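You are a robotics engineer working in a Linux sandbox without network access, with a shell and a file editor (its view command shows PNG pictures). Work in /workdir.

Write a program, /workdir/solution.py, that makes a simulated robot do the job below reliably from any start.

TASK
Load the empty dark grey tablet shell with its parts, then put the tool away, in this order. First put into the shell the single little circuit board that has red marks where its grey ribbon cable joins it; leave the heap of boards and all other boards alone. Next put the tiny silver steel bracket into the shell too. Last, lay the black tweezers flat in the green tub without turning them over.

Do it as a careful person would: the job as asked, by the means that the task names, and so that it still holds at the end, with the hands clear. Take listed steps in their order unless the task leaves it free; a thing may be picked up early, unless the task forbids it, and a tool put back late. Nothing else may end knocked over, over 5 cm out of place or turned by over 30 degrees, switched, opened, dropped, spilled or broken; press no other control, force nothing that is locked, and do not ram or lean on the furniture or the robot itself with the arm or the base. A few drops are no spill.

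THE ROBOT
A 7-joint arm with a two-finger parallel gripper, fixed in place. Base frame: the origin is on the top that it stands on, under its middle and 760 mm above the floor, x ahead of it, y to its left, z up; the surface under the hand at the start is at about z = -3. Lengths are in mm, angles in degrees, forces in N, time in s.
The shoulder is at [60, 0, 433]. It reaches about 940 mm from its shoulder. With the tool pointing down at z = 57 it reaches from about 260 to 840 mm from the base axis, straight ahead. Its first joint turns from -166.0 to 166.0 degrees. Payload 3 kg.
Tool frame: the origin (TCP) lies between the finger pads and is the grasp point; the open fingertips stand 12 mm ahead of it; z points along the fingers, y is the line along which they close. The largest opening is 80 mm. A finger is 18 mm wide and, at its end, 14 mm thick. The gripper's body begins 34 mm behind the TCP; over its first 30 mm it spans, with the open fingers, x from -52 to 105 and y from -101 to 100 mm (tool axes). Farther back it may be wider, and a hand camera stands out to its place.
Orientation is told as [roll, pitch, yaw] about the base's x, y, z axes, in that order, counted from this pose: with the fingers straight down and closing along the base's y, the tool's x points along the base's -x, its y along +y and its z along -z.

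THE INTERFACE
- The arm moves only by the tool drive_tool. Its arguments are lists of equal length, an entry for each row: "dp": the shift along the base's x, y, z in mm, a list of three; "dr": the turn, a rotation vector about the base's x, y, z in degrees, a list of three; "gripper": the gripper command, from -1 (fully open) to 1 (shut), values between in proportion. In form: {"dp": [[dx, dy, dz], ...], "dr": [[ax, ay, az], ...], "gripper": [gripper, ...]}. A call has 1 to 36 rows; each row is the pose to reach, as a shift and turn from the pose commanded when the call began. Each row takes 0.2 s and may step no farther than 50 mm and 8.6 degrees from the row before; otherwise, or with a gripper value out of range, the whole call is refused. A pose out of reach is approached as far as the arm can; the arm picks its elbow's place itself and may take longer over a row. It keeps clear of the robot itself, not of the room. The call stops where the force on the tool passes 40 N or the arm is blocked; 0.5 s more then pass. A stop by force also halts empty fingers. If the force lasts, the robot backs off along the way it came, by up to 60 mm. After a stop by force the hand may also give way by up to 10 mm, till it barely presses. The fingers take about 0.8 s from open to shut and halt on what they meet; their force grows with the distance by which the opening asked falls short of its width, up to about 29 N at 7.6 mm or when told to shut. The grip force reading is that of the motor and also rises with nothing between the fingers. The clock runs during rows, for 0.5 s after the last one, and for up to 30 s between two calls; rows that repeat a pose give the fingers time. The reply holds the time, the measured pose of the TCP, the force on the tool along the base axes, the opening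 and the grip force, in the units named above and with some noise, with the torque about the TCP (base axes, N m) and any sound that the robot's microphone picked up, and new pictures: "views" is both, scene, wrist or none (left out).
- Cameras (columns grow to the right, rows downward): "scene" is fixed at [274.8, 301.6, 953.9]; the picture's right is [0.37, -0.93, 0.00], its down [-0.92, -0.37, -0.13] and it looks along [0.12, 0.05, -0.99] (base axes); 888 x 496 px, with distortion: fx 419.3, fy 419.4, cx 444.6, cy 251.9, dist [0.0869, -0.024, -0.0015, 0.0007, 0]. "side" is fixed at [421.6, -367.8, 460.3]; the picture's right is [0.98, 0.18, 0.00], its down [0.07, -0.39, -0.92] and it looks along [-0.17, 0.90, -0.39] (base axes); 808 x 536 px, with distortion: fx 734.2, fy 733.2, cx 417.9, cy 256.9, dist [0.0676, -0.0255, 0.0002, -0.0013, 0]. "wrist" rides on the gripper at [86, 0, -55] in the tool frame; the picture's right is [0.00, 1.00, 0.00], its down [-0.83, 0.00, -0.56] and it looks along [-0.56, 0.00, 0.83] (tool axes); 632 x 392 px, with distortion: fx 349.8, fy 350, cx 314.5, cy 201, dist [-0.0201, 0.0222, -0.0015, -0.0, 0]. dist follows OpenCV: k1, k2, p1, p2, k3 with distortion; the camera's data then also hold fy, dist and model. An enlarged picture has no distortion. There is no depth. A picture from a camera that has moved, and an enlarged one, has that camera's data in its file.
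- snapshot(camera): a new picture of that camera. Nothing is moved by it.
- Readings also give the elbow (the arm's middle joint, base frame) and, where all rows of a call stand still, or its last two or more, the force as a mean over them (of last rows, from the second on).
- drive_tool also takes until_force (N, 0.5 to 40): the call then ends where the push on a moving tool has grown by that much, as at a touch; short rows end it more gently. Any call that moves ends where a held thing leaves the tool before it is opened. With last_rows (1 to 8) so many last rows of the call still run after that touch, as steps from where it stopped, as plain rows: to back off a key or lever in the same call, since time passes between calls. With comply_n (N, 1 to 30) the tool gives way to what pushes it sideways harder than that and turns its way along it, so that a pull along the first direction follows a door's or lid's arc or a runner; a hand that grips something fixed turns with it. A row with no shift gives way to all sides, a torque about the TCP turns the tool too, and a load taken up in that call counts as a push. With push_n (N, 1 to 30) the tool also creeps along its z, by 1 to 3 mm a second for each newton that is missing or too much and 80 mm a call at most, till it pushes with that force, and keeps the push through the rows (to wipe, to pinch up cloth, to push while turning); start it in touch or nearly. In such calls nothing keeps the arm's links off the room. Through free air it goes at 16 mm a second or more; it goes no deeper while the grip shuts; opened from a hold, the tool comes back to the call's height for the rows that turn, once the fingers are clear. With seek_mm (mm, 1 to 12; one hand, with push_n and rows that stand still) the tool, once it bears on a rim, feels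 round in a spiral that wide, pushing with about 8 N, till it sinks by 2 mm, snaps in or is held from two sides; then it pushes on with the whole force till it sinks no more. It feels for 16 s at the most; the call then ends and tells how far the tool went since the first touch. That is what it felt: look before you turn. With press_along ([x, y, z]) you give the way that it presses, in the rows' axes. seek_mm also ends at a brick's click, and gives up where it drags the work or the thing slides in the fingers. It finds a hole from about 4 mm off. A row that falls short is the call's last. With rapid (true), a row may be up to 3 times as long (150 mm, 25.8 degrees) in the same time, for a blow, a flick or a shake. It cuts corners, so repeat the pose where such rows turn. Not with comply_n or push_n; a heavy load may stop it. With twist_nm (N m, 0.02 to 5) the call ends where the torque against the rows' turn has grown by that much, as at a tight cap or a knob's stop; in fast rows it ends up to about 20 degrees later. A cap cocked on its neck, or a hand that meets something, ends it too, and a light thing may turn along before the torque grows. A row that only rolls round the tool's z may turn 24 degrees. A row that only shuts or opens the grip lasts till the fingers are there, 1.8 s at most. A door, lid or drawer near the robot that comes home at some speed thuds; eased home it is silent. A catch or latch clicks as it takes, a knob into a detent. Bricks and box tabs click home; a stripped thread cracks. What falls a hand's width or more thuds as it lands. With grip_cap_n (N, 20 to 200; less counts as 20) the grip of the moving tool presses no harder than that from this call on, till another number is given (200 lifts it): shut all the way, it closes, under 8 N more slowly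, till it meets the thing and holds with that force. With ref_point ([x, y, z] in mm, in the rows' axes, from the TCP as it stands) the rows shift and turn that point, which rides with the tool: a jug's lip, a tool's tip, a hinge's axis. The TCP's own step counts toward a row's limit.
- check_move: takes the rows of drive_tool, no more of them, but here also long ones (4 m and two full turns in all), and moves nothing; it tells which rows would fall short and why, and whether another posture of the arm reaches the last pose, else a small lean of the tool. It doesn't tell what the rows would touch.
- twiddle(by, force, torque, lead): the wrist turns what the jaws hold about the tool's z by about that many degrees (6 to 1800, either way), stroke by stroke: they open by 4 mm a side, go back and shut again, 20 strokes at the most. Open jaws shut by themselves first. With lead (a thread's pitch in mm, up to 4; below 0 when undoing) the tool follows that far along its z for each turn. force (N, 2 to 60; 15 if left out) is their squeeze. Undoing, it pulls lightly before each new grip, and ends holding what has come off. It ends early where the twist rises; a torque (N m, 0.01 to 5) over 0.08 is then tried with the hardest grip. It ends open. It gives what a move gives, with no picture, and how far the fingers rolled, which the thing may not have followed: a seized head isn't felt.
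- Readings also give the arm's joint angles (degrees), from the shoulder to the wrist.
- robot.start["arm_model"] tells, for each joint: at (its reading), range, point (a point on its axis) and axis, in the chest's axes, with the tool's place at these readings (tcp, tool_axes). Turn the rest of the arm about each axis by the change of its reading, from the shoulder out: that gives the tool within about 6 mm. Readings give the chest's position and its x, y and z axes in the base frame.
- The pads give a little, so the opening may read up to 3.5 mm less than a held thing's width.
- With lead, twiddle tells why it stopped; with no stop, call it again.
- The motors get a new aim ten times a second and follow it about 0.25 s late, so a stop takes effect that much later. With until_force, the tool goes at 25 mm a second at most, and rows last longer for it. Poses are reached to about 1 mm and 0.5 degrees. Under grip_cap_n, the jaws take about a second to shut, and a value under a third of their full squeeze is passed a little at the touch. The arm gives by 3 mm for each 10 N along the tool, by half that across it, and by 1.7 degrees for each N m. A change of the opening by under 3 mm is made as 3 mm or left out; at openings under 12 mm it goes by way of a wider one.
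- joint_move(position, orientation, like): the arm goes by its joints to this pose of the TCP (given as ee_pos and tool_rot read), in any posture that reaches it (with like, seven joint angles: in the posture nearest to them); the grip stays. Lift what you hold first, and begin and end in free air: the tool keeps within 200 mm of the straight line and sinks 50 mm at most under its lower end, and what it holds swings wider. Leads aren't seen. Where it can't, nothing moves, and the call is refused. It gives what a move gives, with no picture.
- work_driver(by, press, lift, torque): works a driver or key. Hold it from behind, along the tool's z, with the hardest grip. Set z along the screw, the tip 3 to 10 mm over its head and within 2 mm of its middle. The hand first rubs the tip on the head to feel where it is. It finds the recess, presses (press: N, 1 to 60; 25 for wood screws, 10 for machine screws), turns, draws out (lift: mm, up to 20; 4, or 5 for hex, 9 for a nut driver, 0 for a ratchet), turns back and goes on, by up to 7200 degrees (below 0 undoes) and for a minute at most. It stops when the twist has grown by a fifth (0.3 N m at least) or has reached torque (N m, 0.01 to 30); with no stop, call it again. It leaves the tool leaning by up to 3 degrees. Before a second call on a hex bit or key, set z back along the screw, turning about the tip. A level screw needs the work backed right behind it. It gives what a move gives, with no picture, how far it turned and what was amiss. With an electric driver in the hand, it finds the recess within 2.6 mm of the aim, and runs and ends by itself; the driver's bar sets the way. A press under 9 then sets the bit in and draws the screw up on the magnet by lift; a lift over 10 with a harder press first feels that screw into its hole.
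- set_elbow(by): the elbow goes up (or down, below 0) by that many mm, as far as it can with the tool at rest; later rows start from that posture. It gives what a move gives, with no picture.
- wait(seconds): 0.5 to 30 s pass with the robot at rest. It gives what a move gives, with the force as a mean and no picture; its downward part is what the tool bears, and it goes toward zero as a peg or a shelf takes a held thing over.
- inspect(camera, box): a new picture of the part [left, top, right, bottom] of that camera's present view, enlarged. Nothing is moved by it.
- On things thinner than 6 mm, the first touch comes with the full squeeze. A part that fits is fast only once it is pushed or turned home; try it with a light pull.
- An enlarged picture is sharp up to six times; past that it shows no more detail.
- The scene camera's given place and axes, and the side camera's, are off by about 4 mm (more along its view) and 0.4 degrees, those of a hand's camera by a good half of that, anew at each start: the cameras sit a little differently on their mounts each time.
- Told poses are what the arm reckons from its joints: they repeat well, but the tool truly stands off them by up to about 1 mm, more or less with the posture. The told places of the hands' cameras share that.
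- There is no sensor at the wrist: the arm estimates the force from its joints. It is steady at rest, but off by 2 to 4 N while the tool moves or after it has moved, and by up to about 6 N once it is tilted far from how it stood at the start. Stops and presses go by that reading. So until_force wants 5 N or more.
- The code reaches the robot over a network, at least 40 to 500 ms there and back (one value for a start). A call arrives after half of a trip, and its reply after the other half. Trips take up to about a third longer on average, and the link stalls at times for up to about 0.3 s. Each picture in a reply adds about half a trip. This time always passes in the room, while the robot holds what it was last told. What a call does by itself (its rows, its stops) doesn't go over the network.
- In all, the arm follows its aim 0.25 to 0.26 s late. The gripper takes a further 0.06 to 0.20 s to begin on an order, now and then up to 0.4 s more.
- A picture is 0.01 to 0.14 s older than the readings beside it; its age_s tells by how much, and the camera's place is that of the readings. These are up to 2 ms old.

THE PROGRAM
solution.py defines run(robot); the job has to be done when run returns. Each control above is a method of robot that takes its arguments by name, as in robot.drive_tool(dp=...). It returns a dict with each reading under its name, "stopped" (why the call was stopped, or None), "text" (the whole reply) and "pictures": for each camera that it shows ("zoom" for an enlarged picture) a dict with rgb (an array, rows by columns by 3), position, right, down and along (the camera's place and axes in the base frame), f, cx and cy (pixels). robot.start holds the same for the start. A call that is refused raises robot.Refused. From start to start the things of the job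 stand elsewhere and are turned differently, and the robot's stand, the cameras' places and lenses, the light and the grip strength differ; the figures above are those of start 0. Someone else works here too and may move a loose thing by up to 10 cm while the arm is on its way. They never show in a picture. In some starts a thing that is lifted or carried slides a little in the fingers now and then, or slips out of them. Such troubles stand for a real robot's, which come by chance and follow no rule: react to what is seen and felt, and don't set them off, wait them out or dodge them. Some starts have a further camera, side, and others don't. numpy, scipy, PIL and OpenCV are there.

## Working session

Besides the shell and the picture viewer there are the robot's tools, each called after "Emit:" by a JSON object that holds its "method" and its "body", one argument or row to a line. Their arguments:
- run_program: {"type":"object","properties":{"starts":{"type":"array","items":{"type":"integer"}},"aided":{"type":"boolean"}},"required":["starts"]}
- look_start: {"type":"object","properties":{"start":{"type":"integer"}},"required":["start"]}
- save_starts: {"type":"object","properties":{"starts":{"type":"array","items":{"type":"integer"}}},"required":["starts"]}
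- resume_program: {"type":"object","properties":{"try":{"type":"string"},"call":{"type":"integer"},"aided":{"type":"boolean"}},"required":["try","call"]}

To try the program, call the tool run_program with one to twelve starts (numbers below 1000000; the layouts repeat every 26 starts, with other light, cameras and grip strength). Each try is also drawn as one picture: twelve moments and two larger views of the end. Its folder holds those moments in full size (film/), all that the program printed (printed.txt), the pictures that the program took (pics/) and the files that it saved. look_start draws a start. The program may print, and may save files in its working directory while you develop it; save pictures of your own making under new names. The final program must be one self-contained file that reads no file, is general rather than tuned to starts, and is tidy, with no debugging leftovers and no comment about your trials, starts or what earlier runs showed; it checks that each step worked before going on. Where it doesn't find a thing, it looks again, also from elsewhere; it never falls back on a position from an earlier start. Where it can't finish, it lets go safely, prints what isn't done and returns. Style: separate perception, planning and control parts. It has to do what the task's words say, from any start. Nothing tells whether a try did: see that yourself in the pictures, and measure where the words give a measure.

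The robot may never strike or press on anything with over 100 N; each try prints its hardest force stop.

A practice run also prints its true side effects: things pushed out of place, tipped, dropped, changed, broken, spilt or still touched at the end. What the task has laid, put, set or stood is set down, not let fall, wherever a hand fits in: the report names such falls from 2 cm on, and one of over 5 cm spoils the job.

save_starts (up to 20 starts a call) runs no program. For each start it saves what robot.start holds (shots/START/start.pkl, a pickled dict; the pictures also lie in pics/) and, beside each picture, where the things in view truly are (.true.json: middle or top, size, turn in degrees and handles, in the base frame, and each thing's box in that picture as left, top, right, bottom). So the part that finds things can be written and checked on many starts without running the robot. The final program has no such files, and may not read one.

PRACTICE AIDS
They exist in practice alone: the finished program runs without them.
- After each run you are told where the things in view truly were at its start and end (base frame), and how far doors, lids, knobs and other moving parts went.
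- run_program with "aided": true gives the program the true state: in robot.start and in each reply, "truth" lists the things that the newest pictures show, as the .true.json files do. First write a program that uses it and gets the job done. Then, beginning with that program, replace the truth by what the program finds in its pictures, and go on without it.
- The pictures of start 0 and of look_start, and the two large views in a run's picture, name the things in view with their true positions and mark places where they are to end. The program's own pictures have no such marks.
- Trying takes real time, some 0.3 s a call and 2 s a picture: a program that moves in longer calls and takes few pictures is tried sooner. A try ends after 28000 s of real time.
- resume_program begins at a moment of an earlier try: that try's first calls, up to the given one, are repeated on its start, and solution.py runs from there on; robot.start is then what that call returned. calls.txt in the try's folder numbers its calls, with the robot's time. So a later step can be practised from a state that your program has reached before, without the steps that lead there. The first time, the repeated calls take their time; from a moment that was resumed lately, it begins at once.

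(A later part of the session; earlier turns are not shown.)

```bash
cd /workdir && cat src/30_plan.py
```

```text
# ======================================================================================
# Planning
# ======================================================================================

SHOULDER = np.array([60.0, 0.0, 433.0])
WRIST_BEHIND, WRIST_ASIDE = 207.0, 88.0       # the wrist's centre as seen from the TCP
EASY_STRETCH, FULL_STRETCH = 700.0, 717.0     # from the shoulder to the wrist's centre
NEAREST, EASY_RADIUS = 290.0, 740.0           # of the TCP from the first joint's axis
WRIST_MIDDLE, WRIST_SWING = 45.0, 150.0       # the hand's yaw, counted from straight outwards
TIP, FINGER_HALF, FINGER_THICKNESS = 12.0, 9.0, 14.0
EMPTY = 0.5                                   # an opening below this holds nothing
RELEASE_GAP = 5.0
CARRY_HEIGHT, LITTER_HEIGHT = 40.0, 12.0      # of a carried thing's underside; of unnoticed things
MOST_FALL = {BOARD: 14.0, BRACKET: 8.0, TWEEZERS: 5.0, SPONGE: 2.0, TUB: 2.0}
MOST_ROLL = {BOARD: 20.0, BRACKET: 20.0, TWEEZERS: 4.0, SPONGE: 0.0, TUB: 0.0}
MOST_HAUL = {TWEEZERS: 120.0, SPONGE: 40.0, TUB: 40.0}
HAUL_GRIP_HEIGHT = 20.0                       # of the fingertips, on the sponge's or the tub's side
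AWKWARD = 12.0                                # the cost from which on a grasp is a poor one


@dataclass(frozen=True)
class Hold:
    """A way to pinch a thing, in its own axes. The tips have to come within `bite` of its foot."""
    spot: tuple
    yaw: float
    width: float
    gap: float
    bite: float
    cost: float

    @property
    def opening(self):
        return self.width + 2 * self.gap

    def fits(self, width):
        """Whether fingers that stopped at this opening have the thing as planned."""
        return max(EMPTY, self.width - 4) < width < self.width + 5


@dataclass(frozen=True, eq=False)
class Grasp:
    """The hand's pose with the thing between its fingers, where it is taken or set down."""
    thing: Thing
    hold: Hold
    pose: Pose
    cost: float

    def following(self, thing):
        """The same grasp for a slightly different sighting of the thing."""
        turn = wrap(thing.yaw - self.thing.yaw, 180)
        xy = thing.xy + spin(turn) @ (self.pose.at[:2] - self.thing.xy)
        pose = replace(self.pose, at=np.append(xy, self.pose.at[2]), yaw=self.pose.yaw + turn)
        return replace(self, thing=replace(self.thing, xy=thing.xy, yaw=self.thing.yaw + turn), pose=pose)


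def azimuth(at):
    return np.degrees(np.arctan2(at[..., 1] - SHOULDER[1], at[..., 0] - SHOULDER[0]))


def wrist_turn(at, yaw):
    """The hand's yaw relative to the arm, counted from the middle of the last joint's range."""
    return wrap(yaw - azimuth(at) - WRIST_MIDDLE)


def stretch(at, up):
    """Distance from the shoulder to the wrist's centre for a hand whose own z points along `up`."""
    arm = at + WRIST_BEHIND * up - SHOULDER
    along = np.sum(arm * up, axis=-1)
    return np.hypot(along, np.sqrt(np.sum(arm * arm, axis=-1) - along ** 2) - WRIST_ASIDE)


def reach_cost(at, yaw, up):
    """For many poses at once: zero for a comfortable one, infinite for one the arm can't take."""
    length, swing = stretch(at, up), np.abs(wrist_turn(at, yaw))
    too_near = np.linalg.norm(at[:, :2] - SHOULDER[:2], axis=1) < NEAREST
    cost = 0.025 * np.maximum(0, length - EASY_STRETCH) ** 2 + 0.02 * np.maximum(0, swing - 100)
    return np.where((length > FULL_STRETCH) | (swing > WRIST_SWING) | too_near, np.inf, cost)


def blocks(thing):
    """The thing as upright blocks: x, y, yaw, half length, half width, corner radius, top."""
    length, width, height = SIZE[thing.kind]
    a, b = length / 2, width / 2
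    if thing.kind in (SHELL, TUB):
        end, side = (20, 5) if thing.kind == SHELL else (2, 2)
        parts = [(s * (a - end), 0, end, b, 0, height) for s in (-1, 1)]
        parts += [(0, s * (b - side), a, side, 0, height) for s in (-1, 1)]
    else:
        parts = [(0, 0, a, b, {SHAKER: a, SPONGE: 7}.get(thing.kind, 0), height)]
    if thing.kind == BOARD:
        parts.append((a + RIBBON_LENGTH / 2, 0, RIBBON_LENGTH / 2, RIBBON_WIDTH / 2, 0, height))
    if thing.kind == CONSOLE:
        parts.append((*STOP_BUTTON, 32, 32, 32, 105))
    return [(*thing.to_base(p[:2]), thing.yaw, *p[2:5], thing.z + p[5]) for p in parts]


def obstacles(things, above):
    """The blocks of these things, and of the robot's plinth, that rise above a height."""
    found = [b for thing in things for b in blocks(thing) if b[-1] > above + 1]
    return np.array(found + [(0, 0, 0, 170, 170, 0, 105)], float)


def beside(points, solid):
    """Level distance from each point to each block; below zero over or in it."""
    dx, dy = points[..., 0, None] - solid[:, 0], points[..., 1, None] - solid[:, 1]
    c, s = np.cos(np.radians(solid[:, 2])), np.sin(np.radians(solid[:, 2]))
    radius = solid[:, 5]
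    u = np.abs(c * dx + s * dy) - solid[:, 3] + radius
    v = np.abs(c * dy - s * dx) - solid[:, 4] + radius
    return np.hypot(np.maximum(u, 0), np.maximum(v, 0)) + np.minimum(np.maximum(u, v), 0) - radius


def clearance(points, solid):
    """Least distance between a set of points and the blocks; below zero where they overlap."""
    return np.maximum(beside(points, solid), points[..., 2, None] - solid[:, 6]).min(axis=(-2, -1))


def finger_points(width, opening):
    """Points, in hand axes, on the space that the fingers sweep between two openings."""
    across = np.linspace(width / 2, opening / 2 + FINGER_THICKNESS, 8)
    one = np.vstack([grid(np.linspace(-FINGER_HALF, FINGER_HALF, 5), across, [-TIP]),
                     grid([-FINGER_HALF, FINGER_HALF], across[-1:], [0, 9]),
                     grid([-10, 0, 10], [across[-1] + 6], [15]),
                     grid([-11, 0, 11], [across[-1] + 12], [22])])
    return np.vstack([one, one * [1, -1, 1]])


BODY_POINTS = np.vstack([
    grid([-21, 0, 21], np.linspace(-101, 101, 35), [34]),
    grid([-32, 32], np.linspace(-101, 101, 15), [85]),
    grid([54], [-20, 0, 20], [58]),
    grid([-84, -97], [-15, 0, 15], [44]),
    grid([-72, -113], [-15, 0, 15], [60]),
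])


def hand_cost(pose, fingers, solid):
    """Grows as the hand nears an obstacle; infinite where it would touch one."""
    turn = pose.turn
    tips = clearance(turn.apply(fingers) + pose.at, solid)
    body = turn.apply(BODY_POINTS) + pose.at
    room = min(clearance(body, solid), body[:, 2].min())
    if tips < 0.5 or room < 4:
        return np.inf
    return 8.0 / tips ** 1.5 + 60.0 / room ** 1.5


def holds(thing):
    """The ways to pinch a thing, each with a cost that tells how far it is from the ideal."""
    bite = 3.3 if thing.z == FLOOR[SPONGE] else 0.5
    if thing.kind == BOARD:
        ways = [Hold((x, 0), 0, 44, gap, bite, (x - 2) ** 2 / 40 + extra)
                for x in (2, 5, 8, 11, -2, -5, -8, -11) for gap, extra in ((6, 0), (4, 0.5), (2.5, 2))]
        ways += [Hold((0, y), 90 + skew, 26, gap + abs(skew) / 6, bite,
                      3 + 0.4 * abs(abs(y) - 15) + extra + abs(skew) / 1.5)
                 for y in (-17, -15.5, -13, 13, 15.5, 17) for gap, extra in ((5, 0), (2.5, 2))
                 for skew in (0, -6, 6, -12, 12)]
    elif thing.kind == BRACKET:
        ways = [Hold((0, y), 90 + skew, 26, gap + abs(skew) / 20, bite, y * y / 10 + extra + skew ** 2 / 50)
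                for y in (0, -2, 2, -4, 4, -6.5, 6.5) for gap, extra in ((5, 0), (2.5, 2))
                for skew in (0, -14, 14, -28, 28) if abs(y) + abs(skew) / 5 < 7]
    elif thing.kind == SPONGE:
        ways = [Hold((x, 0), 0, 67, 6, 7, abs(x) / 20) for x in range(-36, 37, 6)]
    elif thing.kind == TUB:
        ways = [Hold((x, y), 0, 2, 7, 0.5, abs(x) / 40) for x in range(-72, 73, 12) for y in (-49, 49)]
        ways += [Hold((x, y), 90, 2, 7, 0.5, abs(y) / 40) for x in (-94, 94) for y in range(-26, 27, 13)]
    else:
        ways = [Hold((x, 0), skew, 4, gap + abs(skew) / 5, 5.0 if x < 30 else 3.6,
                     (x + 5) ** 2 / 400 + extra + abs(skew) / 2)
                for x in (-5, -15, 5, -25, 15, -35, 25, -45, 34, -52)
                for gap, extra in ((8, 0), (4.5, 1.5)) for skew in (0, -6, 6, -12, 12)]
    return [replace(way, yaw=way.yaw + flip) for way in ways for flip in (0, 180)]


def hand_turns(yaw, pitch, roll):
    """Rotation matrices of the hand for arrays of angles."""
    angles = np.column_stack(np.broadcast_arrays(roll, pitch, yaw))
    return Rotation.from_euler("xyz", angles, degrees=True).as_matrix()


def pinch_point(pitch):
    """Where on the pads, in hand axes, a thing is taken: towards their lower edge if they lean."""
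    return np.column_stack(np.broadcast_arrays(np.clip(pitch / 3.2, -8, 8), 0.0, -TIP))


def grasp_options(thing, ways, others, misses=()):
    """Yields workable grasps of the thing, each with a floor under its own and all later costs.

    Grasps like those that missed cost more. A thing that lies on a rim may also be taken at that height."""
    solid, levels = obstacles(others, thing.z), [thing.z]
    if clearance(thing.underside(), solid) < -3:
        levels.append(max(thing.z, SIZE[SHELL][2] + 2))
    pitch, roll = grid(np.arange(-40, 41, 4), np.arange(-12, 13, 4)).T
    options = []
    for hold, level in itertools.product(ways, levels):
        spot, yaw = thing.to_base(hold.spot), thing.yaw + hold.yaw
        turns = hand_turns(yaw, pitch, roll)
        at = np.append(spot, 0) - np.einsum("nij,nj->ni", turns, pinch_point(pitch))
        at[:, 2] = level - (turns[:, 2] @ finger_points(hold.width, hold.opening).T).min(axis=1)
        cost = hold.cost + 0.12 * np.abs(pitch) + 0.5 * np.abs(roll) + reach_cost(at, yaw, turns[:, :, 2])
        cost += 15 * sum(distance(miss.at[:2], spot) < 12 and abs(wrap(miss.yaw - yaw, 180)) < 25 for miss in misses)
        even = (hold.width + hold.gap + FINGER_THICKNESS) * np.abs(turns[:, 2, 1]) <= hold.bite
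        options += [Grasp(thing, hold, Pose(at[i], yaw, pitch[i], roll[i]), cost[i])
                    for i in np.flatnonzero(even & np.isfinite(cost))]
    for grasp in sorted(options, key=lambda option: option.cost):
        crowding = hand_cost(grasp.pose, finger_points(grasp.hold.width, grasp.hold.opening), solid)
        if np.isfinite(crowding):
            yield grasp.cost, replace(grasp, cost=grasp.cost + crowding)


def ribbon_end(board):
    return board.to_base([SIZE[BOARD][0] / 2 + RIBBON_LENGTH, 0])


def lies_in(thing, home):
    """Whether the thing is wholly within its home and off the rim."""
    return home.covers(thing.outline(), -3) and (thing.kind != BOARD or home.covers(ribbon_end(thing)))


def berths(kind, home, others):
    """Places on the floor of `home` with room for a thing of this kind: (cost, thing), best first."""
    spots = grid(np.arange(-56, 57, 7), np.arange(-49, 50, 7), np.arange(0, 360, 10))
    turns = spin(spots[:, 2]).transpose(2, 1, 0)

    def laid(points):
        return np.atleast_2d(points) @ turns + spots[:, None, :2]

    sample = Thing(kind, np.zeros(2), 0.0)
    margins = (FLAT[home.kind] - np.abs(laid(sample.outline()))).min(axis=(1, 2))
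    if kind == BOARD:
        margins = np.minimum(margins, (SHELL_INSIDE - np.abs(laid(ribbon_end(sample)))).min(axis=(1, 2)))
    undersides = laid(grid(np.linspace(-0.5, 0.5, 9), [-0.5, 0, 0.5]) * SIZE[kind][:2])
    undersides = np.insert(home.to_base(undersides), 2, FLOOR[home.kind], axis=2)
    margins = np.minimum(margins, clearance(undersides, obstacles(others, FLOOR[home.kind])) - 6)
    costs = np.hypot(spots[:, 0], spots[:, 1]) / 40 + 20 / (np.abs(margins) + 4)
    order = [i for i in np.argsort(costs) if margins[i] >= 0]
    return [(costs[i], Thing(kind, home.to_base(spots[i, :2]), home.yaw + spots[i, 2], FLOOR[home.kind]))
            for i in order[:150] + order[150::1 + len(order) // 700]]


def in_hand(grasp, points):
    """Points given in the held thing's axes, in those of the hand. The pads square up what they pinch."""
    turn = hand_turns(90 * round(grasp.hold.yaw / 90), grasp.pose.pitch, 0)[0]
    return (points - np.append(grasp.hold.spot, 0)) @ turn + pinch_point(grasp.pose.pitch)


def hanging(grasp):
    """The underside of a lifted thing in hand axes. A ribbon droops, and so do tweezers held off centre."""
    kind, spot = grasp.thing.kind, grasp.hold.spot[0]
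    points = grid(np.linspace(-0.5, 0.5, 9), [-0.5, 0.5], [0]) * SIZE[kind]
    if kind == BOARD:
        x = np.arange(20, 141, 12)
        points = np.vstack([points, np.column_stack([x, 0 * x, np.interp(x, [13, 75, 135], [0, -26, -60])])])
    if kind == TWEEZERS:
        slope = np.interp(spot, [-60, -25, -5, 25], [-0.2, 0, 0, 0.45])
        points[:, 2] = np.minimum(0, slope * (points[:, 0] - spot))
    return in_hand(grasp, points)


def plan_release(grasp, places, others):
    """The best way to set the held thing down at one of the places, or None."""
    if not places:
        return None
    kind, hold, floor = grasp.thing.kind, grasp.hold, places[0][1].z
    held = in_hand(grasp, grid([-0.5, 0.5], [-0.5, 0.5], [0]) * SIZE[kind])
    fingers = finger_points(hold.width, hold.width + 2 * RELEASE_GAP)

    tilt, roll = grid(np.arange(-20, 21, 4), np.arange(-20, 21, 4)).T
    leans = hand_turns(0, grasp.pose.pitch + tilt, roll)
    middle = leans @ held.mean(axis=0)
    lowest = (leans[:, 2] @ np.vstack([held, fingers]).T).min(axis=1)
    fall = middle[:, 2] - lowest
    allowed = np.flatnonzero((fall <= MOST_FALL[kind]) & (np.abs(roll) <= MOST_ROLL[kind]))

    place, lean = grid(range(len(places)), allowed).astype(int).T
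    yaw = np.array([thing.yaw for _, thing in places])[place] + 90 * round(hold.yaw / 90)
    xy = np.array([thing.xy for _, thing in places])[place]
    at = np.column_stack([xy - np.einsum("ijn,nj->ni", spin(yaw), middle[lean, :2]), floor - lowest[lean]])
    up = np.column_stack([np.einsum("ijn,nj->ni", spin(yaw), leans[lean, :2, 2]), leans[lean, 2, 2]])
    twist = np.abs(wrist_turn(at, yaw) - wrist_turn(grasp.pose.at, grasp.pose.yaw))
    costs = (np.array([cost for cost, _ in places])[place] + reach_cost(at, yaw, up) + twist / 200
             + (0.6 * fall + 0.1 * np.hypot(tilt, roll))[lean])

    solid = obstacles(others, floor)
    best, limit = None, np.inf
    for i in np.argsort(costs)[:400]:
        if costs[i] >= limit:
            break
        pose = Pose(at[i], yaw[i], grasp.pose.pitch + tilt[lean[i]], roll[lean[i]])
        cost = costs[i] + hand_cost(pose, fingers, solid)
        if cost < limit:
            best, limit = Grasp(places[place[i]][1], hold, pose, cost), cost
    return best


def plan_transfer(thing, places, others, misses=()):
    """The grasp that is best for taking the thing and setting it down at one of the places, or None."""
    best, limit, releases = None, np.inf, {}
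    for least, grasp in grasp_options(thing, holds(thing), others, misses) if places else ():
        if least + places[0][0] >= limit or len(releases) > 80:
            break
        key = (round(grasp.hold.yaw / 90), grasp.pose.pitch, *np.round(np.array(grasp.hold.spot) / 10))
        if key not in releases:
            releases[key] = plan_release(grasp, places, others)
        if releases[key] and grasp.cost + releases[key].cost < limit:
            best, limit = grasp, grasp.cost + releases[key].cost
    return best


def slides_freely(grasp, release, others):
    """Whether the hand stays clear of these things all the way from the one pose to the other."""
    fingers, solid = finger_points(grasp.hold.width, grasp.hold.width), obstacles(others, grasp.thing.z)
    return all(np.isfinite(hand_cost(pose, fingers, solid)) for pose in plan_path(grasp.pose, release.pose, 4))


def plan_swing(tweezers, others):
    """A stroke of the shut fingers that swings the tips of far tweezers towards the robot; or None.

    The hand can then lean along them, which reaches farther than leaning across them. The tail is never
    pushed, since it is too narrow to keep them upright."""
    inward = azimuth(tweezers.xy) + 180
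    angle = wrap(tweezers.yaw - inward)
    if distance(tweezers.xy, SHOULDER[:2]) < EASY_RADIUS or not 35 < abs(angle) < 100:
        return None
    side, pivot = np.sign(angle), tweezers.xy - 10 * spin(inward + angle)[:, 0]
    start, end = (pivot + spin(inward + turn) @ (57, side * gap) + spin(inward) @ (0, side * FINGER_THICKNESS)
                  for turn, gap in ((angle, 13), (side * 8, 3)))
    swung = replace(tweezers, yaw=tweezers.yaw - angle + side * 8)
    ways = [Hold(tuple(tweezers.to_own(start)), inward - tweezers.yaw + flip, 0, 0, 0.5, 0) for flip in (0, 180)]
    for _, grasp in grasp_options(tweezers, ways, others):
        release = replace(grasp, thing=swung, pose=grasp.pose.shifted([*(end - start), 0]))
        if slides_freely(grasp, release, others) and clearance(swung.underside(), obstacles(others, 0)) > 3:
            return grasp, release
    return None


def plan_haul(thing, others):
    """Grasp and release that slide a thing, with what rides on it, nearer and into the open; or None."""
    if thing.kind not in PARTS and distance(thing.xy, SHOULDER[:2]) < EASY_RADIUS:
        return None
    around = [other for other in others if not other.rides_on(thing)]
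    solid = obstacles(around, thing.z)
    tightest = min(6.0, clearance(thing.underside(), solid) - 0.5)
    gripped, places = thing if thing.kind in PARTS else replace(thing, z=HAUL_GRIP_HEIGHT), []
    for bearing in azimuth(thing.xy) + np.arange(105, 256, 15):
        for length in np.arange(8, MOST_HAUL[thing.kind] + 1, 8):
            there = replace(thing, xy=thing.xy + length * spin(bearing)[:, 0])
            room = clearance(there.underside(), solid)
            if room < tightest:
                break
            cost = max(0.0, distance(there.xy, SHOULDER[:2]) - EASY_RADIUS) / 3 + 60 / (abs(room) + 10)
            places.append((cost + length / 100, replace(there, z=gripped.z)))
    places.sort(key=lambda place: place[0])
    for _, grasp in itertools.islice(grasp_options(gripped, holds(thing), others), 20):
        release = plan_release(grasp, places, around)
        if release and slides_freely(grasp, release, around):
            return grasp, release
    return None


SLIDES = {TWEEZERS: (plan_swing, plan_haul), SPONGE: (plan_haul,), TUB: (plan_haul,)}


def plan_sweep(first, middle):
    """Spots from which views cover the bench around its middle, those near `first` first."""
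    spots = [first + step for step in grid(range(-3, 4), range(-3, 4)) * 230]
    near = [xy for xy in spots if distance(xy, middle) < 430 and 330 < np.linalg.norm(xy) < 980]
    return sorted(near, key=lambda xy: distance(xy, first))


def plan_view(thing, height, quarter_turns):
    """A reachable pose at this height whose camera shows the thing over one of its corners."""
    spot = np.append(thing.xy, thing.z)
    back = 0.55 * (height - thing.z + 55) - 86
    outward = azimuth(spot)
    swing = wrap(thing.yaw + 45 - outward, 90) + 90 * quarter_turns - WRIST_MIDDLE
    yaw = outward + WRIST_MIDDLE + np.clip(swing, 10 - WRIST_SWING, WRIST_SWING - 10)
    at = np.array([*(spot[:2] - back * spin(yaw)[:, 0]), height])
    radial = np.array([*spin(azimuth(at))[:, 0], 0.0])
    at += radial * max(0.0, NEAREST + 10 - np.linalg.norm(at[:2] - SHOULDER[:2]))
    upright = Rotation.from_euler("z", yaw, degrees=True)
    for step in itertools.count():
        lean = Rotation.from_rotvec(np.cross(radial, [0, 0, 1]) * min(2 * step, 24), degrees=True)
        place = spot + lean.apply(at - spot) - radial * 10 * max(0, step - 12)
        if stretch(place, lean.apply([0, 0, 1])) <= EASY_STRETCH:
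            roll, pitch, yaw = (lean * upright).as_euler("xyz", degrees=True)
            return Pose(place, yaw, pitch, roll)


def plan_path(start, goal, step, turn_step=7.0):
    """Poses from start to goal that swing round the base and keep the wrist within its range."""
    def polar(pose):
        swing = wrist_turn(pose.at, pose.yaw)
        lean = spin(swing) @ (pose.roll, pose.pitch)
        return np.array([distance(pose.at[:2], SHOULDER[:2]), azimuth(pose.at), pose.at[2], swing, *lean])

    first, change = polar(start), polar(goal) - polar(start)
    arc = np.radians(change[1]) * (first[0] + max(change[0], 0))
    length = np.linalg.norm([change[0], arc, change[2]])
    angle = abs(change[1] + change[3]) + np.hypot(change[4], change[5])
    count = int(max(length / step, angle / turn_step)) + 1
    shares = np.ones(count) if count < 3 or step < 5 else np.r_[0.33, 0.67, np.ones(count - 2), 0.67, 0.33]
    path = []
    for share in np.cumsum(shares) / shares.sum():
        radius, bearing, z, swing, *lean = first + share * change
        roll, pitch = spin(-swing) @ lean
        xy = SHOULDER[:2] + radius * spin(bearing)[:, 0]
        path.append(Pose(np.array([*xy, z]), bearing + WRIST_MIDDLE + swing, pitch, roll))
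    return path


def skim(path, load, hand, solid):
    """The path, leant and raised just enough to be in reach and clear."""
    points = np.vstack([load, hand])

    def heights(pose, leans):
        turns = hand_turns(pose.yaw, *leans.T)
        placed = points @ turns.transpose(0, 2, 1) + np.append(pose.at[:2], 0)
        tops = np.where(beside(placed, solid) < 9, solid[:, 6], LITTER_HEIGHT).max(axis=2)
        z = np.maximum((tops + 5 - placed[..., 2]).max(axis=1), CARRY_HEIGHT + TIP)
        return z, stretch(np.column_stack([np.tile(pose.at[:2], (len(z), 1)), z]), turns[:, :, 2])

    changes, chosen = grid(np.arange(-30, 31, 5), np.arange(-30, 31, 5)), []
    for pose in path:
        leans = changes + (pose.pitch, pose.roll)
        z, length = heights(pose, leans)
        cost = z + (changes ** 2).sum(axis=1) / 60 + 30 * np.maximum(length - FULL_STRETCH + 3, 0)
        chosen.append(leans[cost.argmin()])
    leans = ndimage.uniform_filter1d(np.array(chosen), 3, axis=0, mode="nearest")
    z = ndimage.maximum_filter1d([heights(pose, lean[None])[0][0] for pose, lean in zip(path, leans)], 3)
    z = np.minimum(np.maximum.accumulate(z), np.maximum.accumulate(z[::-1])[::-1])
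    return [Pose(np.append(pose.at[:2], height), pose.yaw, *lean) for pose, height, lean in zip(path, z, leans)]


def plan_carry(start, grasp, release, others):
    """Poses that take the held thing to above its place, kept low so that it can never fall far."""
    start, goal = start.at_height(0), release.pose.at_height(0)
    hand = np.vstack([finger_points(grasp.hold.width, grasp.hold.width)[::3], BODY_POINTS[::3]])
    ways = []
    for via in (start, replace(goal, at=start.at), replace(start, at=goal.at)):
        if abs(wrist_turn(via.at, via.yaw)) <= WRIST_SWING + 5:
            path = plan_path(start, via, 15) + plan_path(via, goal, 15)
            ways.append(skim(path, hanging(grasp), hand, obstacles(others, 0)))

    def risk(way):
        excess = np.array([pose.at[2] for pose in way]) - CARRY_HEIGHT - TIP
        arriving = np.array([distance(pose.at[:2], goal.at[:2]) < 140 for pose in way])
        return np.sum(3 + excess * (1 + 4 * arriving))

    return min(ways, key=risk)
```

```bash
cd /workdir && cat src/40_control.py src/50_job.py
```

```text
# ======================================================================================
# Control
# ======================================================================================

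FULLY_OPEN = 80.0
MAX_ROWS = 36
ELBOW_DRIFT = 20.0                                      # of the third joint
BRISK, CAREFUL, SLOW, CREEP = 40.0, 22.0, 5.0, 0.6      # mm for each row
TOUCH_FORCE, GUARD_FORCE, HAUL_FORCE = 5.5, 9.0, 15.0
OVERSHOOT = 14.0                                        # how far below the expected ground it is felt for
SPONGE_DEPTH, SPONGE_FORCE = 4.5, 12.0                  # the tips dent the sponge, for a deep grip


class Mishap(Exception):
    """A step went wrong in a way that calls for a fresh look and another attempt."""


class Impasse(Exception):
    """A step can't be done."""


class Arm:
    """Moves the hand and the fingers and keeps the newest readings."""

    def __init__(self, robot):
        self.robot = robot
        self.reading = robot.start
        self.opening = FULLY_OPEN

    @property
    def pose(self):
        roll, pitch, yaw = self.reading["tool_rot"]
        return Pose(np.array(self.reading["ee_pos"], float), yaw, pitch, roll)

    @property
    def width(self):
        return self.reading["width"]

    @property
    def joints(self):
        return np.array(self.reading["joint angles"], float)

    def _drive(self, poses, openings, **options):
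        """Runs the rows; returns why they were stopped, or None."""
        now = self.pose
        try:
            self.reading = self.robot.drive_tool(
                dp=[(pose.at - now.at).tolist() for pose in poses],
                dr=[(pose.turn * now.turn.inv()).as_rotvec(degrees=True).tolist() for pose in poses],
                gripper=[float(1 - 2 * opening / FULLY_OPEN) for opening in openings], **options)
        except self.robot.Refused as refusal:
            raise Mishap(f"a move was refused ({refusal})") from refusal
        return self.reading["stopped"]

    def _follow(self, goals, step, **options):
        path = []
        for goal in goals:
            path += plan_path(path[-1] if path else self.pose, goal, step)
        for first in range(0, len(path), MAX_ROWS):
            rows = path[first:first + MAX_ROWS]
            stopped = self._drive(rows, [self.opening] * len(rows), **options)
            if stopped and "left the tool" in stopped:
                raise Mishap("it slipped")
            if stopped:
                return stopped
        return None

    def limber_up(self):
        """Turns the last joint to the middle of its range and rights the elbow, whatever the first posture."""
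        pose, turn = self.pose, self.joints[6] + WRIST_MIDDLE
        rows = [replace(pose, yaw=pose.yaw + share * turn) for share in np.linspace(0, 1, 2 + int(abs(turn) / 7))]
        self._drive(rows, [self.opening] * len(rows))
        self.right_elbow()

    def right_elbow(self):
        """Brings an elbow that has drifted aside back up, so that no joint runs into its stop."""
        if abs(self.joints[2]) < ELBOW_DRIFT:
            return
        with contextlib.suppress(self.robot.Refused):
            self.reading = self.robot.set_elbow(by=200)
            like = [azimuth(self.pose.at), *(self.joints[1:] * [np.cos(np.radians(self.joints[2])), 0, 1, 0, 1, 1])]
            self.reading = self.robot.joint_move(
                position=self.reading["ee_pos"], orientation=self.reading["tool_rot"], like=list(map(float, like)))

    def move(self, *goals, step=BRISK):
        """Goes through the poses in free air."""
        stopped = self._follow(goals, step)
        if stopped:
            raise Mishap(stopped)

    def check_at(self, pose):
        if distance(self.pose.at, pose.at) > 6:
            raise Mishap("the arm fell short")

    def travel(self, goal, height, step=BRISK):
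        """Goes to the pose, crossing over no lower than the height."""
        now = self.pose
        way = [pose.at_height(height) for pose in (now, goal) if pose.at[2] < height - 2]
        self.move(*way, goal, step=step)

    def feel(self, goal, step, force):
        """Goes towards the pose until something is touched; tells whether the move ended early."""
        return self._follow([goal], step, until_force=force) is not None

    def work_fingers(self, gently_to, then, contact):
        """Moves the fingers in small steps to one opening, then on to another.

        A hand that leans sideways rises or sinks with them, until they meet the thing at the opening
        `contact`, so that its lower finger stays at one height."""
        count = max(1, int(abs(gently_to - self.width) / 3.2))
        steps = np.clip([*np.linspace(self.width, gently_to, count + 1)[1:], then, then, then], 0, FULLY_OPEN)
        rise = (np.maximum(steps, contact) - max(self.width, contact)) / 2
        rise *= abs(np.sin(np.radians(self.pose.roll)))
        self.opening = then
        poses = [self.pose.raised(by) for by in rise]
        if self._drive(poses, steps):
            self._drive(poses[-3:], steps[-3:])

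    def pinch(self, grasp):
        """Comes down around the thing and shuts the fingers on it."""
        thing, pose, width, self.opening = grasp.thing, grasp.pose, grasp.hold.width, grasp.hold.opening
        self.move(pose.raised(45), pose.raised(42), step=CAREFUL)
        self.check_at(pose.raised(42))
        if self.feel(pose.raised(4), SLOW, GUARD_FORCE):
            raise Mishap("something is in the fingers' way")
        if thing.kind not in PARTS:
            self.move(pose, step=SLOW)
        elif thing.z == FLOOR[SPONGE]:
            self.move(pose.raised(0.3), step=SLOW)
            self.work_fingers(width + 2.5, width + 2.5, width)
            self.feel(pose.raised(-SPONGE_DEPTH), 1.5, SPONGE_FORCE)
        else:
            self.feel(pose.raised(-OVERSHOOT), CREEP, TOUCH_FORCE)
            self.move(self.pose.raised(0.5))
        self.work_fingers(width - 3, width - 7 if thing.kind == SPONGE else 0, width)

    def haul(self, grasp, release):
        """Slides the pinched thing over the bench and lets go of it."""
        try:
            self.feel(release.pose.raised(self.pose.at[2] - grasp.pose.at[2] + 1), SLOW, HAUL_FORCE)
        finally:
            self.unhand(grasp.hold)

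    def still_holds(self):
        self.reading = self.robot.wait(seconds=1)
        return self.width > EMPTY

    def lower(self, pose):
        """Brings the held thing down until it rests."""
        if self.width <= EMPTY:
            raise Mishap("it slipped")
        if self.feel(pose.raised(5), SLOW, GUARD_FORCE) and self.pose.at[2] > pose.at[2] + 25:
            raise Mishap("something is in the way")
        self.feel(pose.raised(-OVERSHOOT), CREEP, TOUCH_FORCE)
        self.move(self.pose.raised(1))

    def unhand(self, hold):
        """Opens the fingers a little and draws them up off the thing."""
        opening = hold.width + 2 * RELEASE_GAP
        self.work_fingers(opening, opening, hold.width)
        self.move(self.pose.raised(15), step=SLOW)
        self.move(self.pose.raised(35), step=CAREFUL)
        self.opening = FULLY_OPEN


class Eyes:
    """Takes pictures and frees them of each camera's tint and of the wrist camera's mounting error."""

    def __init__(self, robot, arm):
        self.robot, self.arm = robot, arm
        wrist = robot.start["pictures"]["wrist"]
        self.cast = colour_cast(wrist["rgb"])
        self.mount_error = find_mount_error(wrist, arm.pose, arm.width)

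    def overview(self):
        data = self.robot.snapshot(camera="scene")["pictures"]["scene"]
        return Picture(data, colour_cast(data["rgb"]))

    def look(self):
        pose = self.arm.pose
        data = self.robot.snapshot(camera="wrist")["pictures"]["wrist"]
        picture = Picture(data, self.cast, pose.turn.apply(self.mount_error))
        for finger in on_fingers(FINGER_HULL, pose, self.arm.width):
            picture.hide(finger)
        return picture


# ======================================================================================
# The job
# ======================================================================================

STEPS = ((BOARD, SHELL), (BRACKET, SHELL), (TWEEZERS, TUB))
ATTEMPTS = 12
HOVER, CLEAR_HEIGHT, WIDE_HEIGHT, SURVEY_HEIGHT = 75.0, 135.0, 220.0, 270.0


class Job:
    """Looks, plans and acts, one attempt at a time."""

    def __init__(self, robot):
        self.arm = Arm(robot)
        self.eyes = Eyes(robot, self.arm)
        self.bench = Bench(self.eyes.overview())
        self.held, self.misses, self.hauled = None, [], set()

    def view(self, thing, height, quarter_turns=0):
        self.arm.travel(plan_view(thing, height, quarter_turns), min(height, WIDE_HEIGHT))
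        if height >= WIDE_HEIGHT:
            self.arm.right_elbow()
        return self.eyes.look()

    def leads(self, kind):
        """Where the thing may be: its last place, then whatever looks like it in a sweep of the bench."""
        last = self.bench.guess(kind)
        if last.score > 0:
            yield last
        for xy in plan_sweep(last.xy, self.bench.middle):
            picture = self.view(Thing(kind, xy, 0.0), SURVEY_HEIGHT)
            if kind in (BOARD, BRACKET):
                self.bench.spot(picture, SPONGE, xy, 2 * STRAY)
            yield from self.bench.candidates(picture, kind, xy, 2 * STRAY)[:2]

    def locate(self, kind, first_side=0):
        """Finds the thing and measures its place from near by, looking from up to three sides."""
        height = CLEAR_HEIGHT if kind in PARTS else WIDE_HEIGHT
        for lead in self.leads(kind):
            for quarter_turns in np.roll((0, 1, -1), -first_side):
                thing = self.bench.update(self.view(lead, height, quarter_turns), lead)
                if thing and distance(thing.xy, lead.xy) < 45:
                    return thing
                lead = thing or lead
        raise Impasse(f"no sight of the {kind}")

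    def approach(self, grasp):
        """Hovers over the thing. For a part, a last look makes sure that it is still there and trims the grasp."""
        planned = grasp.thing
        self.arm.travel(grasp.pose.raised(HOVER), CLEAR_HEIGHT)
        seen = planned.kind in PARTS and self.bench.spot(self.eyes.look(), planned.kind, planned.xy, STRAY)
        if not seen:
            return grasp
        if planned.kind == TWEEZERS:            # from straight above, their thin ends can't be made out
            seen = replace(seen, xy=seen.to_base([seen.to_own(planned.xy)[0], 0]))
        if seen.shift_from(planned) > 8:
            raise Mishap("it has moved")
        return grasp.following(seen)

    def haul(self, thing):
        """Slides a thing into better reach if that can be done, in each way once at most."""
        for planner in SLIDES.get(thing.kind, ()):
            plan = None if (thing.kind, planner) in self.hauled else planner(thing, self.bench.others(thing.kind))
            if plan:
                grasp, release = self.approach(plan[0]), plan[1]
                self.arm.pinch(grasp)
                self.hauled.add((thing.kind, planner))
                self.bench.shift(thing, release.thing.xy - thing.xy)
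                self.arm.haul(grasp, release)
                return True
        return False

    def take(self, part, container):
        """Pinches the part or, for want of a good grasp, slides something into better reach instead."""
        arm, others = self.arm, self.bench.others(part.kind)
        grasp = plan_transfer(part, berths(part.kind, container, others), others, self.misses)
        if grasp is None:
            if not (self.haul(self.bench.support(part) or part) or self.haul(container)):
                self.hauled = {haul for haul in self.hauled if haul[0] != part.kind}
                raise Mishap("there is no way to take it")
        elif grasp.cost <= AWKWARD or not self.haul(part):
            grasp = self.approach(grasp)
            self.misses.append(grasp.pose)
            arm.pinch(grasp)
            if not grasp.hold.fits(arm.width):
                arm.unhand(grasp.hold)
                raise Mishap("the fingers missed it")
            self.held, self.misses = grasp, []

    def deliver(self, home):
        """Carries the held thing to its home and sets it down there."""
        grasp, arm = self.held, self.arm
        kind = grasp.thing.kind
        others = self.bench.others(kind)
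        release = plan_release(grasp, berths(kind, self.bench.known[home], others), others)
        if release is None:
            self.put_back()
            raise Mishap(f"the {home} can't be reached with this grip")
        self.carry(release)
        picture = self.eyes.look()
        picture.hide(arm.pose.turn.apply(hanging(grasp)) + arm.pose.at)
        if not shows_floor(picture, release.thing, home):
            raise Mishap(f"the {home} has moved")
        self.set_down(release)

    def carry(self, release):
        path = plan_carry(self.arm.pose, self.held, release, self.bench.others(release.thing.kind))
        self.arm.move(self.arm.pose.raised(9), step=SLOW)
        self.arm.move(*path, step=CAREFUL)
        self.arm.check_at(path[-1])

    def set_down(self, release):
        self.arm.lower(release.pose)
        self.held, self.bench.known[release.thing.kind] = None, replace(release.thing, score=1.0)
        self.arm.unhand(release.hold)

    def put_back(self):
        if self.held:
            self.carry(self.held)
            self.set_down(self.held)

    def take_stock(self):
        """After a mishap: notes where a thing that is no longer in the fingers was lost."""
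        if self.held and not self.arm.still_holds():
            lost, self.held = self.held, None
            self.bench.lose(lost.thing.kind, self.arm.pose.at[:2])
            self.arm.unhand(lost.hold)

    def put(self, kind, home):
        """Works until the thing is seen lying in its home; if it can't be made to lie neatly, then just within."""
        if kind == TWEEZERS:                    # the arm may have hidden their side of the bench before
            self.bench.survey(self.eyes.overview(), [CONSOLE, TWEEZERS])
        mishaps = 0
        for attempts_left in range(ATTEMPTS, 0, -1):
            try:
                self.take_stock()
                container = self.locate(home)
                if not self.held:
                    part = self.locate(kind, mishaps)
                    if lies_in(part, container) or (attempts_left < 3 and container.covers(part.xy, -12)):
                        return
                    self.take(part, container)
                if self.held:
                    self.deliver(home)
            except Mishap as mishap:
                mishaps += 1
                print(f"Another attempt for the {kind}: {mishap}")
        raise Impasse(f"too many attempts for the {kind}")

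    def withdraw(self):
        if self.held:
            self.arm.feel(self.arm.pose.at_height(0), SLOW, TOUCH_FORCE)
            self.arm.unhand(self.held.hold)
        self.arm.move(self.arm.pose.at_height(WIDE_HEIGHT))

    def finish(self):
        """Leaves the hand empty and clear of everything."""
        for step in (self.take_stock, self.put_back, self.take_stock, self.withdraw):
            with contextlib.suppress(Mishap):
                step()


def run(robot):
    job, done = Job(robot), set()
    try:
        job.arm.limber_up()
        for step in STEPS + STEPS[:-1]:         # the second round checks that the earlier steps still hold
            done.discard(step)
            job.put(*step)
            done.add(step)
    except (Impasse, Mishap) as trouble:
        print(f"Stopping: {trouble}.")
    job.finish()
    for kind, home in STEPS:
        print(f"{'Done' if (kind, home) in done else 'NOT DONE'}: {kind} into the {home}.")
```

```bash
cd /workdir && cat dev/x3.py; cat dev/dev.sh dev/mk.sh dev/ed.py; cat dev/ds.py; ls runs | tail -20; cat runs/027*/printed.txt | tail -40
```

```text
def run(robot):
    import re
    arm=Arm(robot);p=arm.pose
    for up in (-100,0,150,300,450,600):
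      o=[]
      for d in ((0,0),(0,100),(0,200),(0,300),(-100,100),(-200,200),(-100,250)):
        a=np.array([*d,up],float);b=np.array([250,420,p.at[2]+up])-p.at
        dp=[(a*k/10).tolist() for k in range(1,11)]+[(a+(b-a)*k/15).tolist() for k in range(1,16)]
        t=robot.check_move(dp=dp,dr=[[0,0,0]]*25,gripper=[-1]*25)['text']
        m=re.search(r'\(row (\d+): (.*?);',t);o.append(m[1]+m[2][-5:] if m else 'OK')
      print(up,o)
    print(t)
bash dev/mk.sh; cat sol.py dev/spy.py > solution.py; echo "INJECT.update($1)" >> solution.py; python3 -c "import solution"
cat src/1*.py src/2*.py src/3*.py src/4*.py $(ls src/5*.py 2>/dev/null) > sol.py
class F:
    def __init__(s,p):s.p=p;s.s=open(p).read()
    def sub(s,a,b,new):
        i=s.s.index(a);j=s.s.index(b,i) if b else len(s.s);s.s=s.s[:i]+new+s.s[j:];return s
    def rep(s,a,b):
        assert a in s.s,a
        s.s=s.s.replace(a,b);return s
    def __enter__(s):return s
    def __exit__(s,t,*a):
        if t is None:open(s.p,'w').write(s.s)
import sys,glob,pickle,json;sys.path.insert(0,'.');sys.path.insert(0,'dev')
from sol import *
from data import load,pic
from mont import mont
def hand(p):
    C=np.array([p['right'],p['down'],p['along']]).T
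    s=pickle.load(open('shots/0/start.pkl','rb')) if not hasattr(hand,'M') else None
    if s:
        w=s['pictures']['wrist'];R0=Rotation.from_euler('xyz',s['tool_rot'],degrees=True).as_matrix()
        hand.M=R0.T@np.array([w['right'],w['down'],w['along']]).T;hand.o=R0.T@(np.array(w['position'])-s['ee_pos'])
    R=Rotation.from_matrix(C@np.linalg.inv(hand.M));r,pi,y=R.as_euler('xyz',degrees=True)
    return Pose(np.array(p['position'])-R.apply(hand.o),y,pi,r)
def items(pattern='runs/0*',tags=None,cams=('wrist',)):
    for run in sorted(glob.glob(pattern)):
        try:L=load(run)
        except Exception as e:continue
        w=[l for l in L if l['cam']=='wrist'][0];err=find_mount_error(pic(w),hand(w['pic']),80)
        cw=colour_cast(pic(w)['rgb']);cs=colour_cast(pic(L[0])['rgb'])
        for l in L:
            if l['cam']=='side' or l['cam'] not in cams or (tags and not any(t in l['tag'] for t in tags)):continue
            if l['cam']=='wrist':
                h=hand(l['pic']);P=Picture(pic(l),cw,h.turn.apply(err));l['hand']=h
                for f in on_fingers(FINGER_HULL,h,l['width']):P.hide(f)
            else:P=Picture(pic(l),cs)
            l['err']=err;l['name']=run[5:].replace('_start','s')+':'+str(l['n'])
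            yield l,P,{k:Thing(k,np.array(v[:2]),v[2],v[3],v[4]) for k,v in l['T'].items()}
def patch(P,t,z,hx,hy,cell):
    x,y=np.meshgrid(np.arange(-hx,hx+1e-6,cell),np.arange(hy,-hy-1e-6,-cell))
    xy=t.to_base(np.dstack([x,y]));px=P.project(np.dstack([xy,np.full_like(x,z)])).astype(np.float32)
    return cv2.remap(P.rgb,px,None,cv2.INTER_CUBIC).clip(0,255).astype(np.uint8)[:,:,::-1].copy()
NAMES={'returned board':(BOARD,0),'steel bracket':(BRACKET,0),'tweezers':(TWEEZERS,180),'tablet shell':(SHELL,90),'green pass tub inside':(TUB,90),'screw shaker':(SHAKER,0)}
def fix(T,b):
    T[CONSOLE]=Thing(CONSOLE,b.to_base([501,-287]),b.yaw+180);T.setdefault(SHAKER,Thing(SHAKER,b.to_base([365,-10]),0));return T
def layout(s):
    T={}
    for f in('scene','wrist','side'):
      for t in json.load(open(f'shots/{s}/pics/000_{f}.true.json'))['things']:
        if t['name'] in NAMES:
            k,o=NAMES[t['name']];T[k]=Thing(k,np.array(t.get('centre',t.get('top'))[:2]),t['yaw']+o,32. if k in(BOARD,BRACKET) else 0.)
    b=T[BOARD];T[SPONGE]=Thing(SPONGE,b.to_base([0,-20]),b.yaw+90);return fix(T,b)
def scenes():
    for s in range(26):
        st=pickle.load(open(f'shots/{s}/start.pkl','rb'));d=st['pictures']['scene'];P=Picture(d,colour_cast(d['rgb']))
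        yield dict(name=f'shot{s}',tag='scene',cam='scene'),P,layout(s)
def fixed(*a,**k):
    for l,P,T in items(*a,**k):
        s=T[SPONGE];yield l,P,fix(T,Thing(BOARD,s.to_base([20,0]),s.yaw-90))
def visible(P,t):
    xy=t.to_base(grid(np.linspace(-.5,.5,7),np.linspace(-.5,.5,7))*SIZE[t.kind][:2]);px=P.project(np.c_[xy,np.full(49,t.z+PATTERNS[t.kind].height)]).astype(np.float32)
    return float(cv2.remap(P.usable,px[None],None,cv2.INTER_NEAREST).mean())
def draw(P,things,cols=((255,255,0),(0,0,255),(255,0,255),(255,0,255),(255,0,255))):
    im=P.rgb.astype(np.uint8)[:,:,::-1].copy()
    for t,c in zip(things,cols):cv2.polylines(im,[P.project(np.c_[t.outline(),np.full(4,t.z+PATTERNS[t.kind].height)]).astype(np.int32)],True,c,1)
    return cv2.resize(im,(632,392),interpolation=cv2.INTER_AREA) if im.shape[1]!=632 else im
020_start18
021_start18
022_start16
022_start18
022_start20
022_start24
022_start7
023_start28
023_start29
023_start37
023_start47
023_start48
023_start71
023_start72
023_start75
023_start76
023_start77
024_start48
026_start48
027_start48
-100 ['13 body', '11 body', '16 body', '9 body', '14 body', '18 body', '18 body']
0 ['13 body', '11 body', '17 body', '8 body', '14 body', '18 body', '18 body']
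150 ['12 body', '11 body', '14 body', '8 body', '14 body', '18 body', '10 body']
300 ['12 body', '7 body', '9 body', '7 body', '13 body', '10 body', '9 body']
450 ['8 body', '6 body', '4 body', '6 body', '9 body', '8 body', '7 body']
600 ['6 body', '5 body', '4 body', '5 body', '7 body', '7 body', '6 body']
would fall short: row 6, 7, 8, 9, 10, 11, 12, 13, 14, 15, 16, 17, 18, 19, 20, 21, 22, 23, 24, 25 (row 6: the arm would meet the robot's body; short by 44.0 mm and 0.0 degrees; no clear posture reaches the last pose from here; it does with the tool turned by [30.0, 0.0, 0.0] degrees about the base axes)
```

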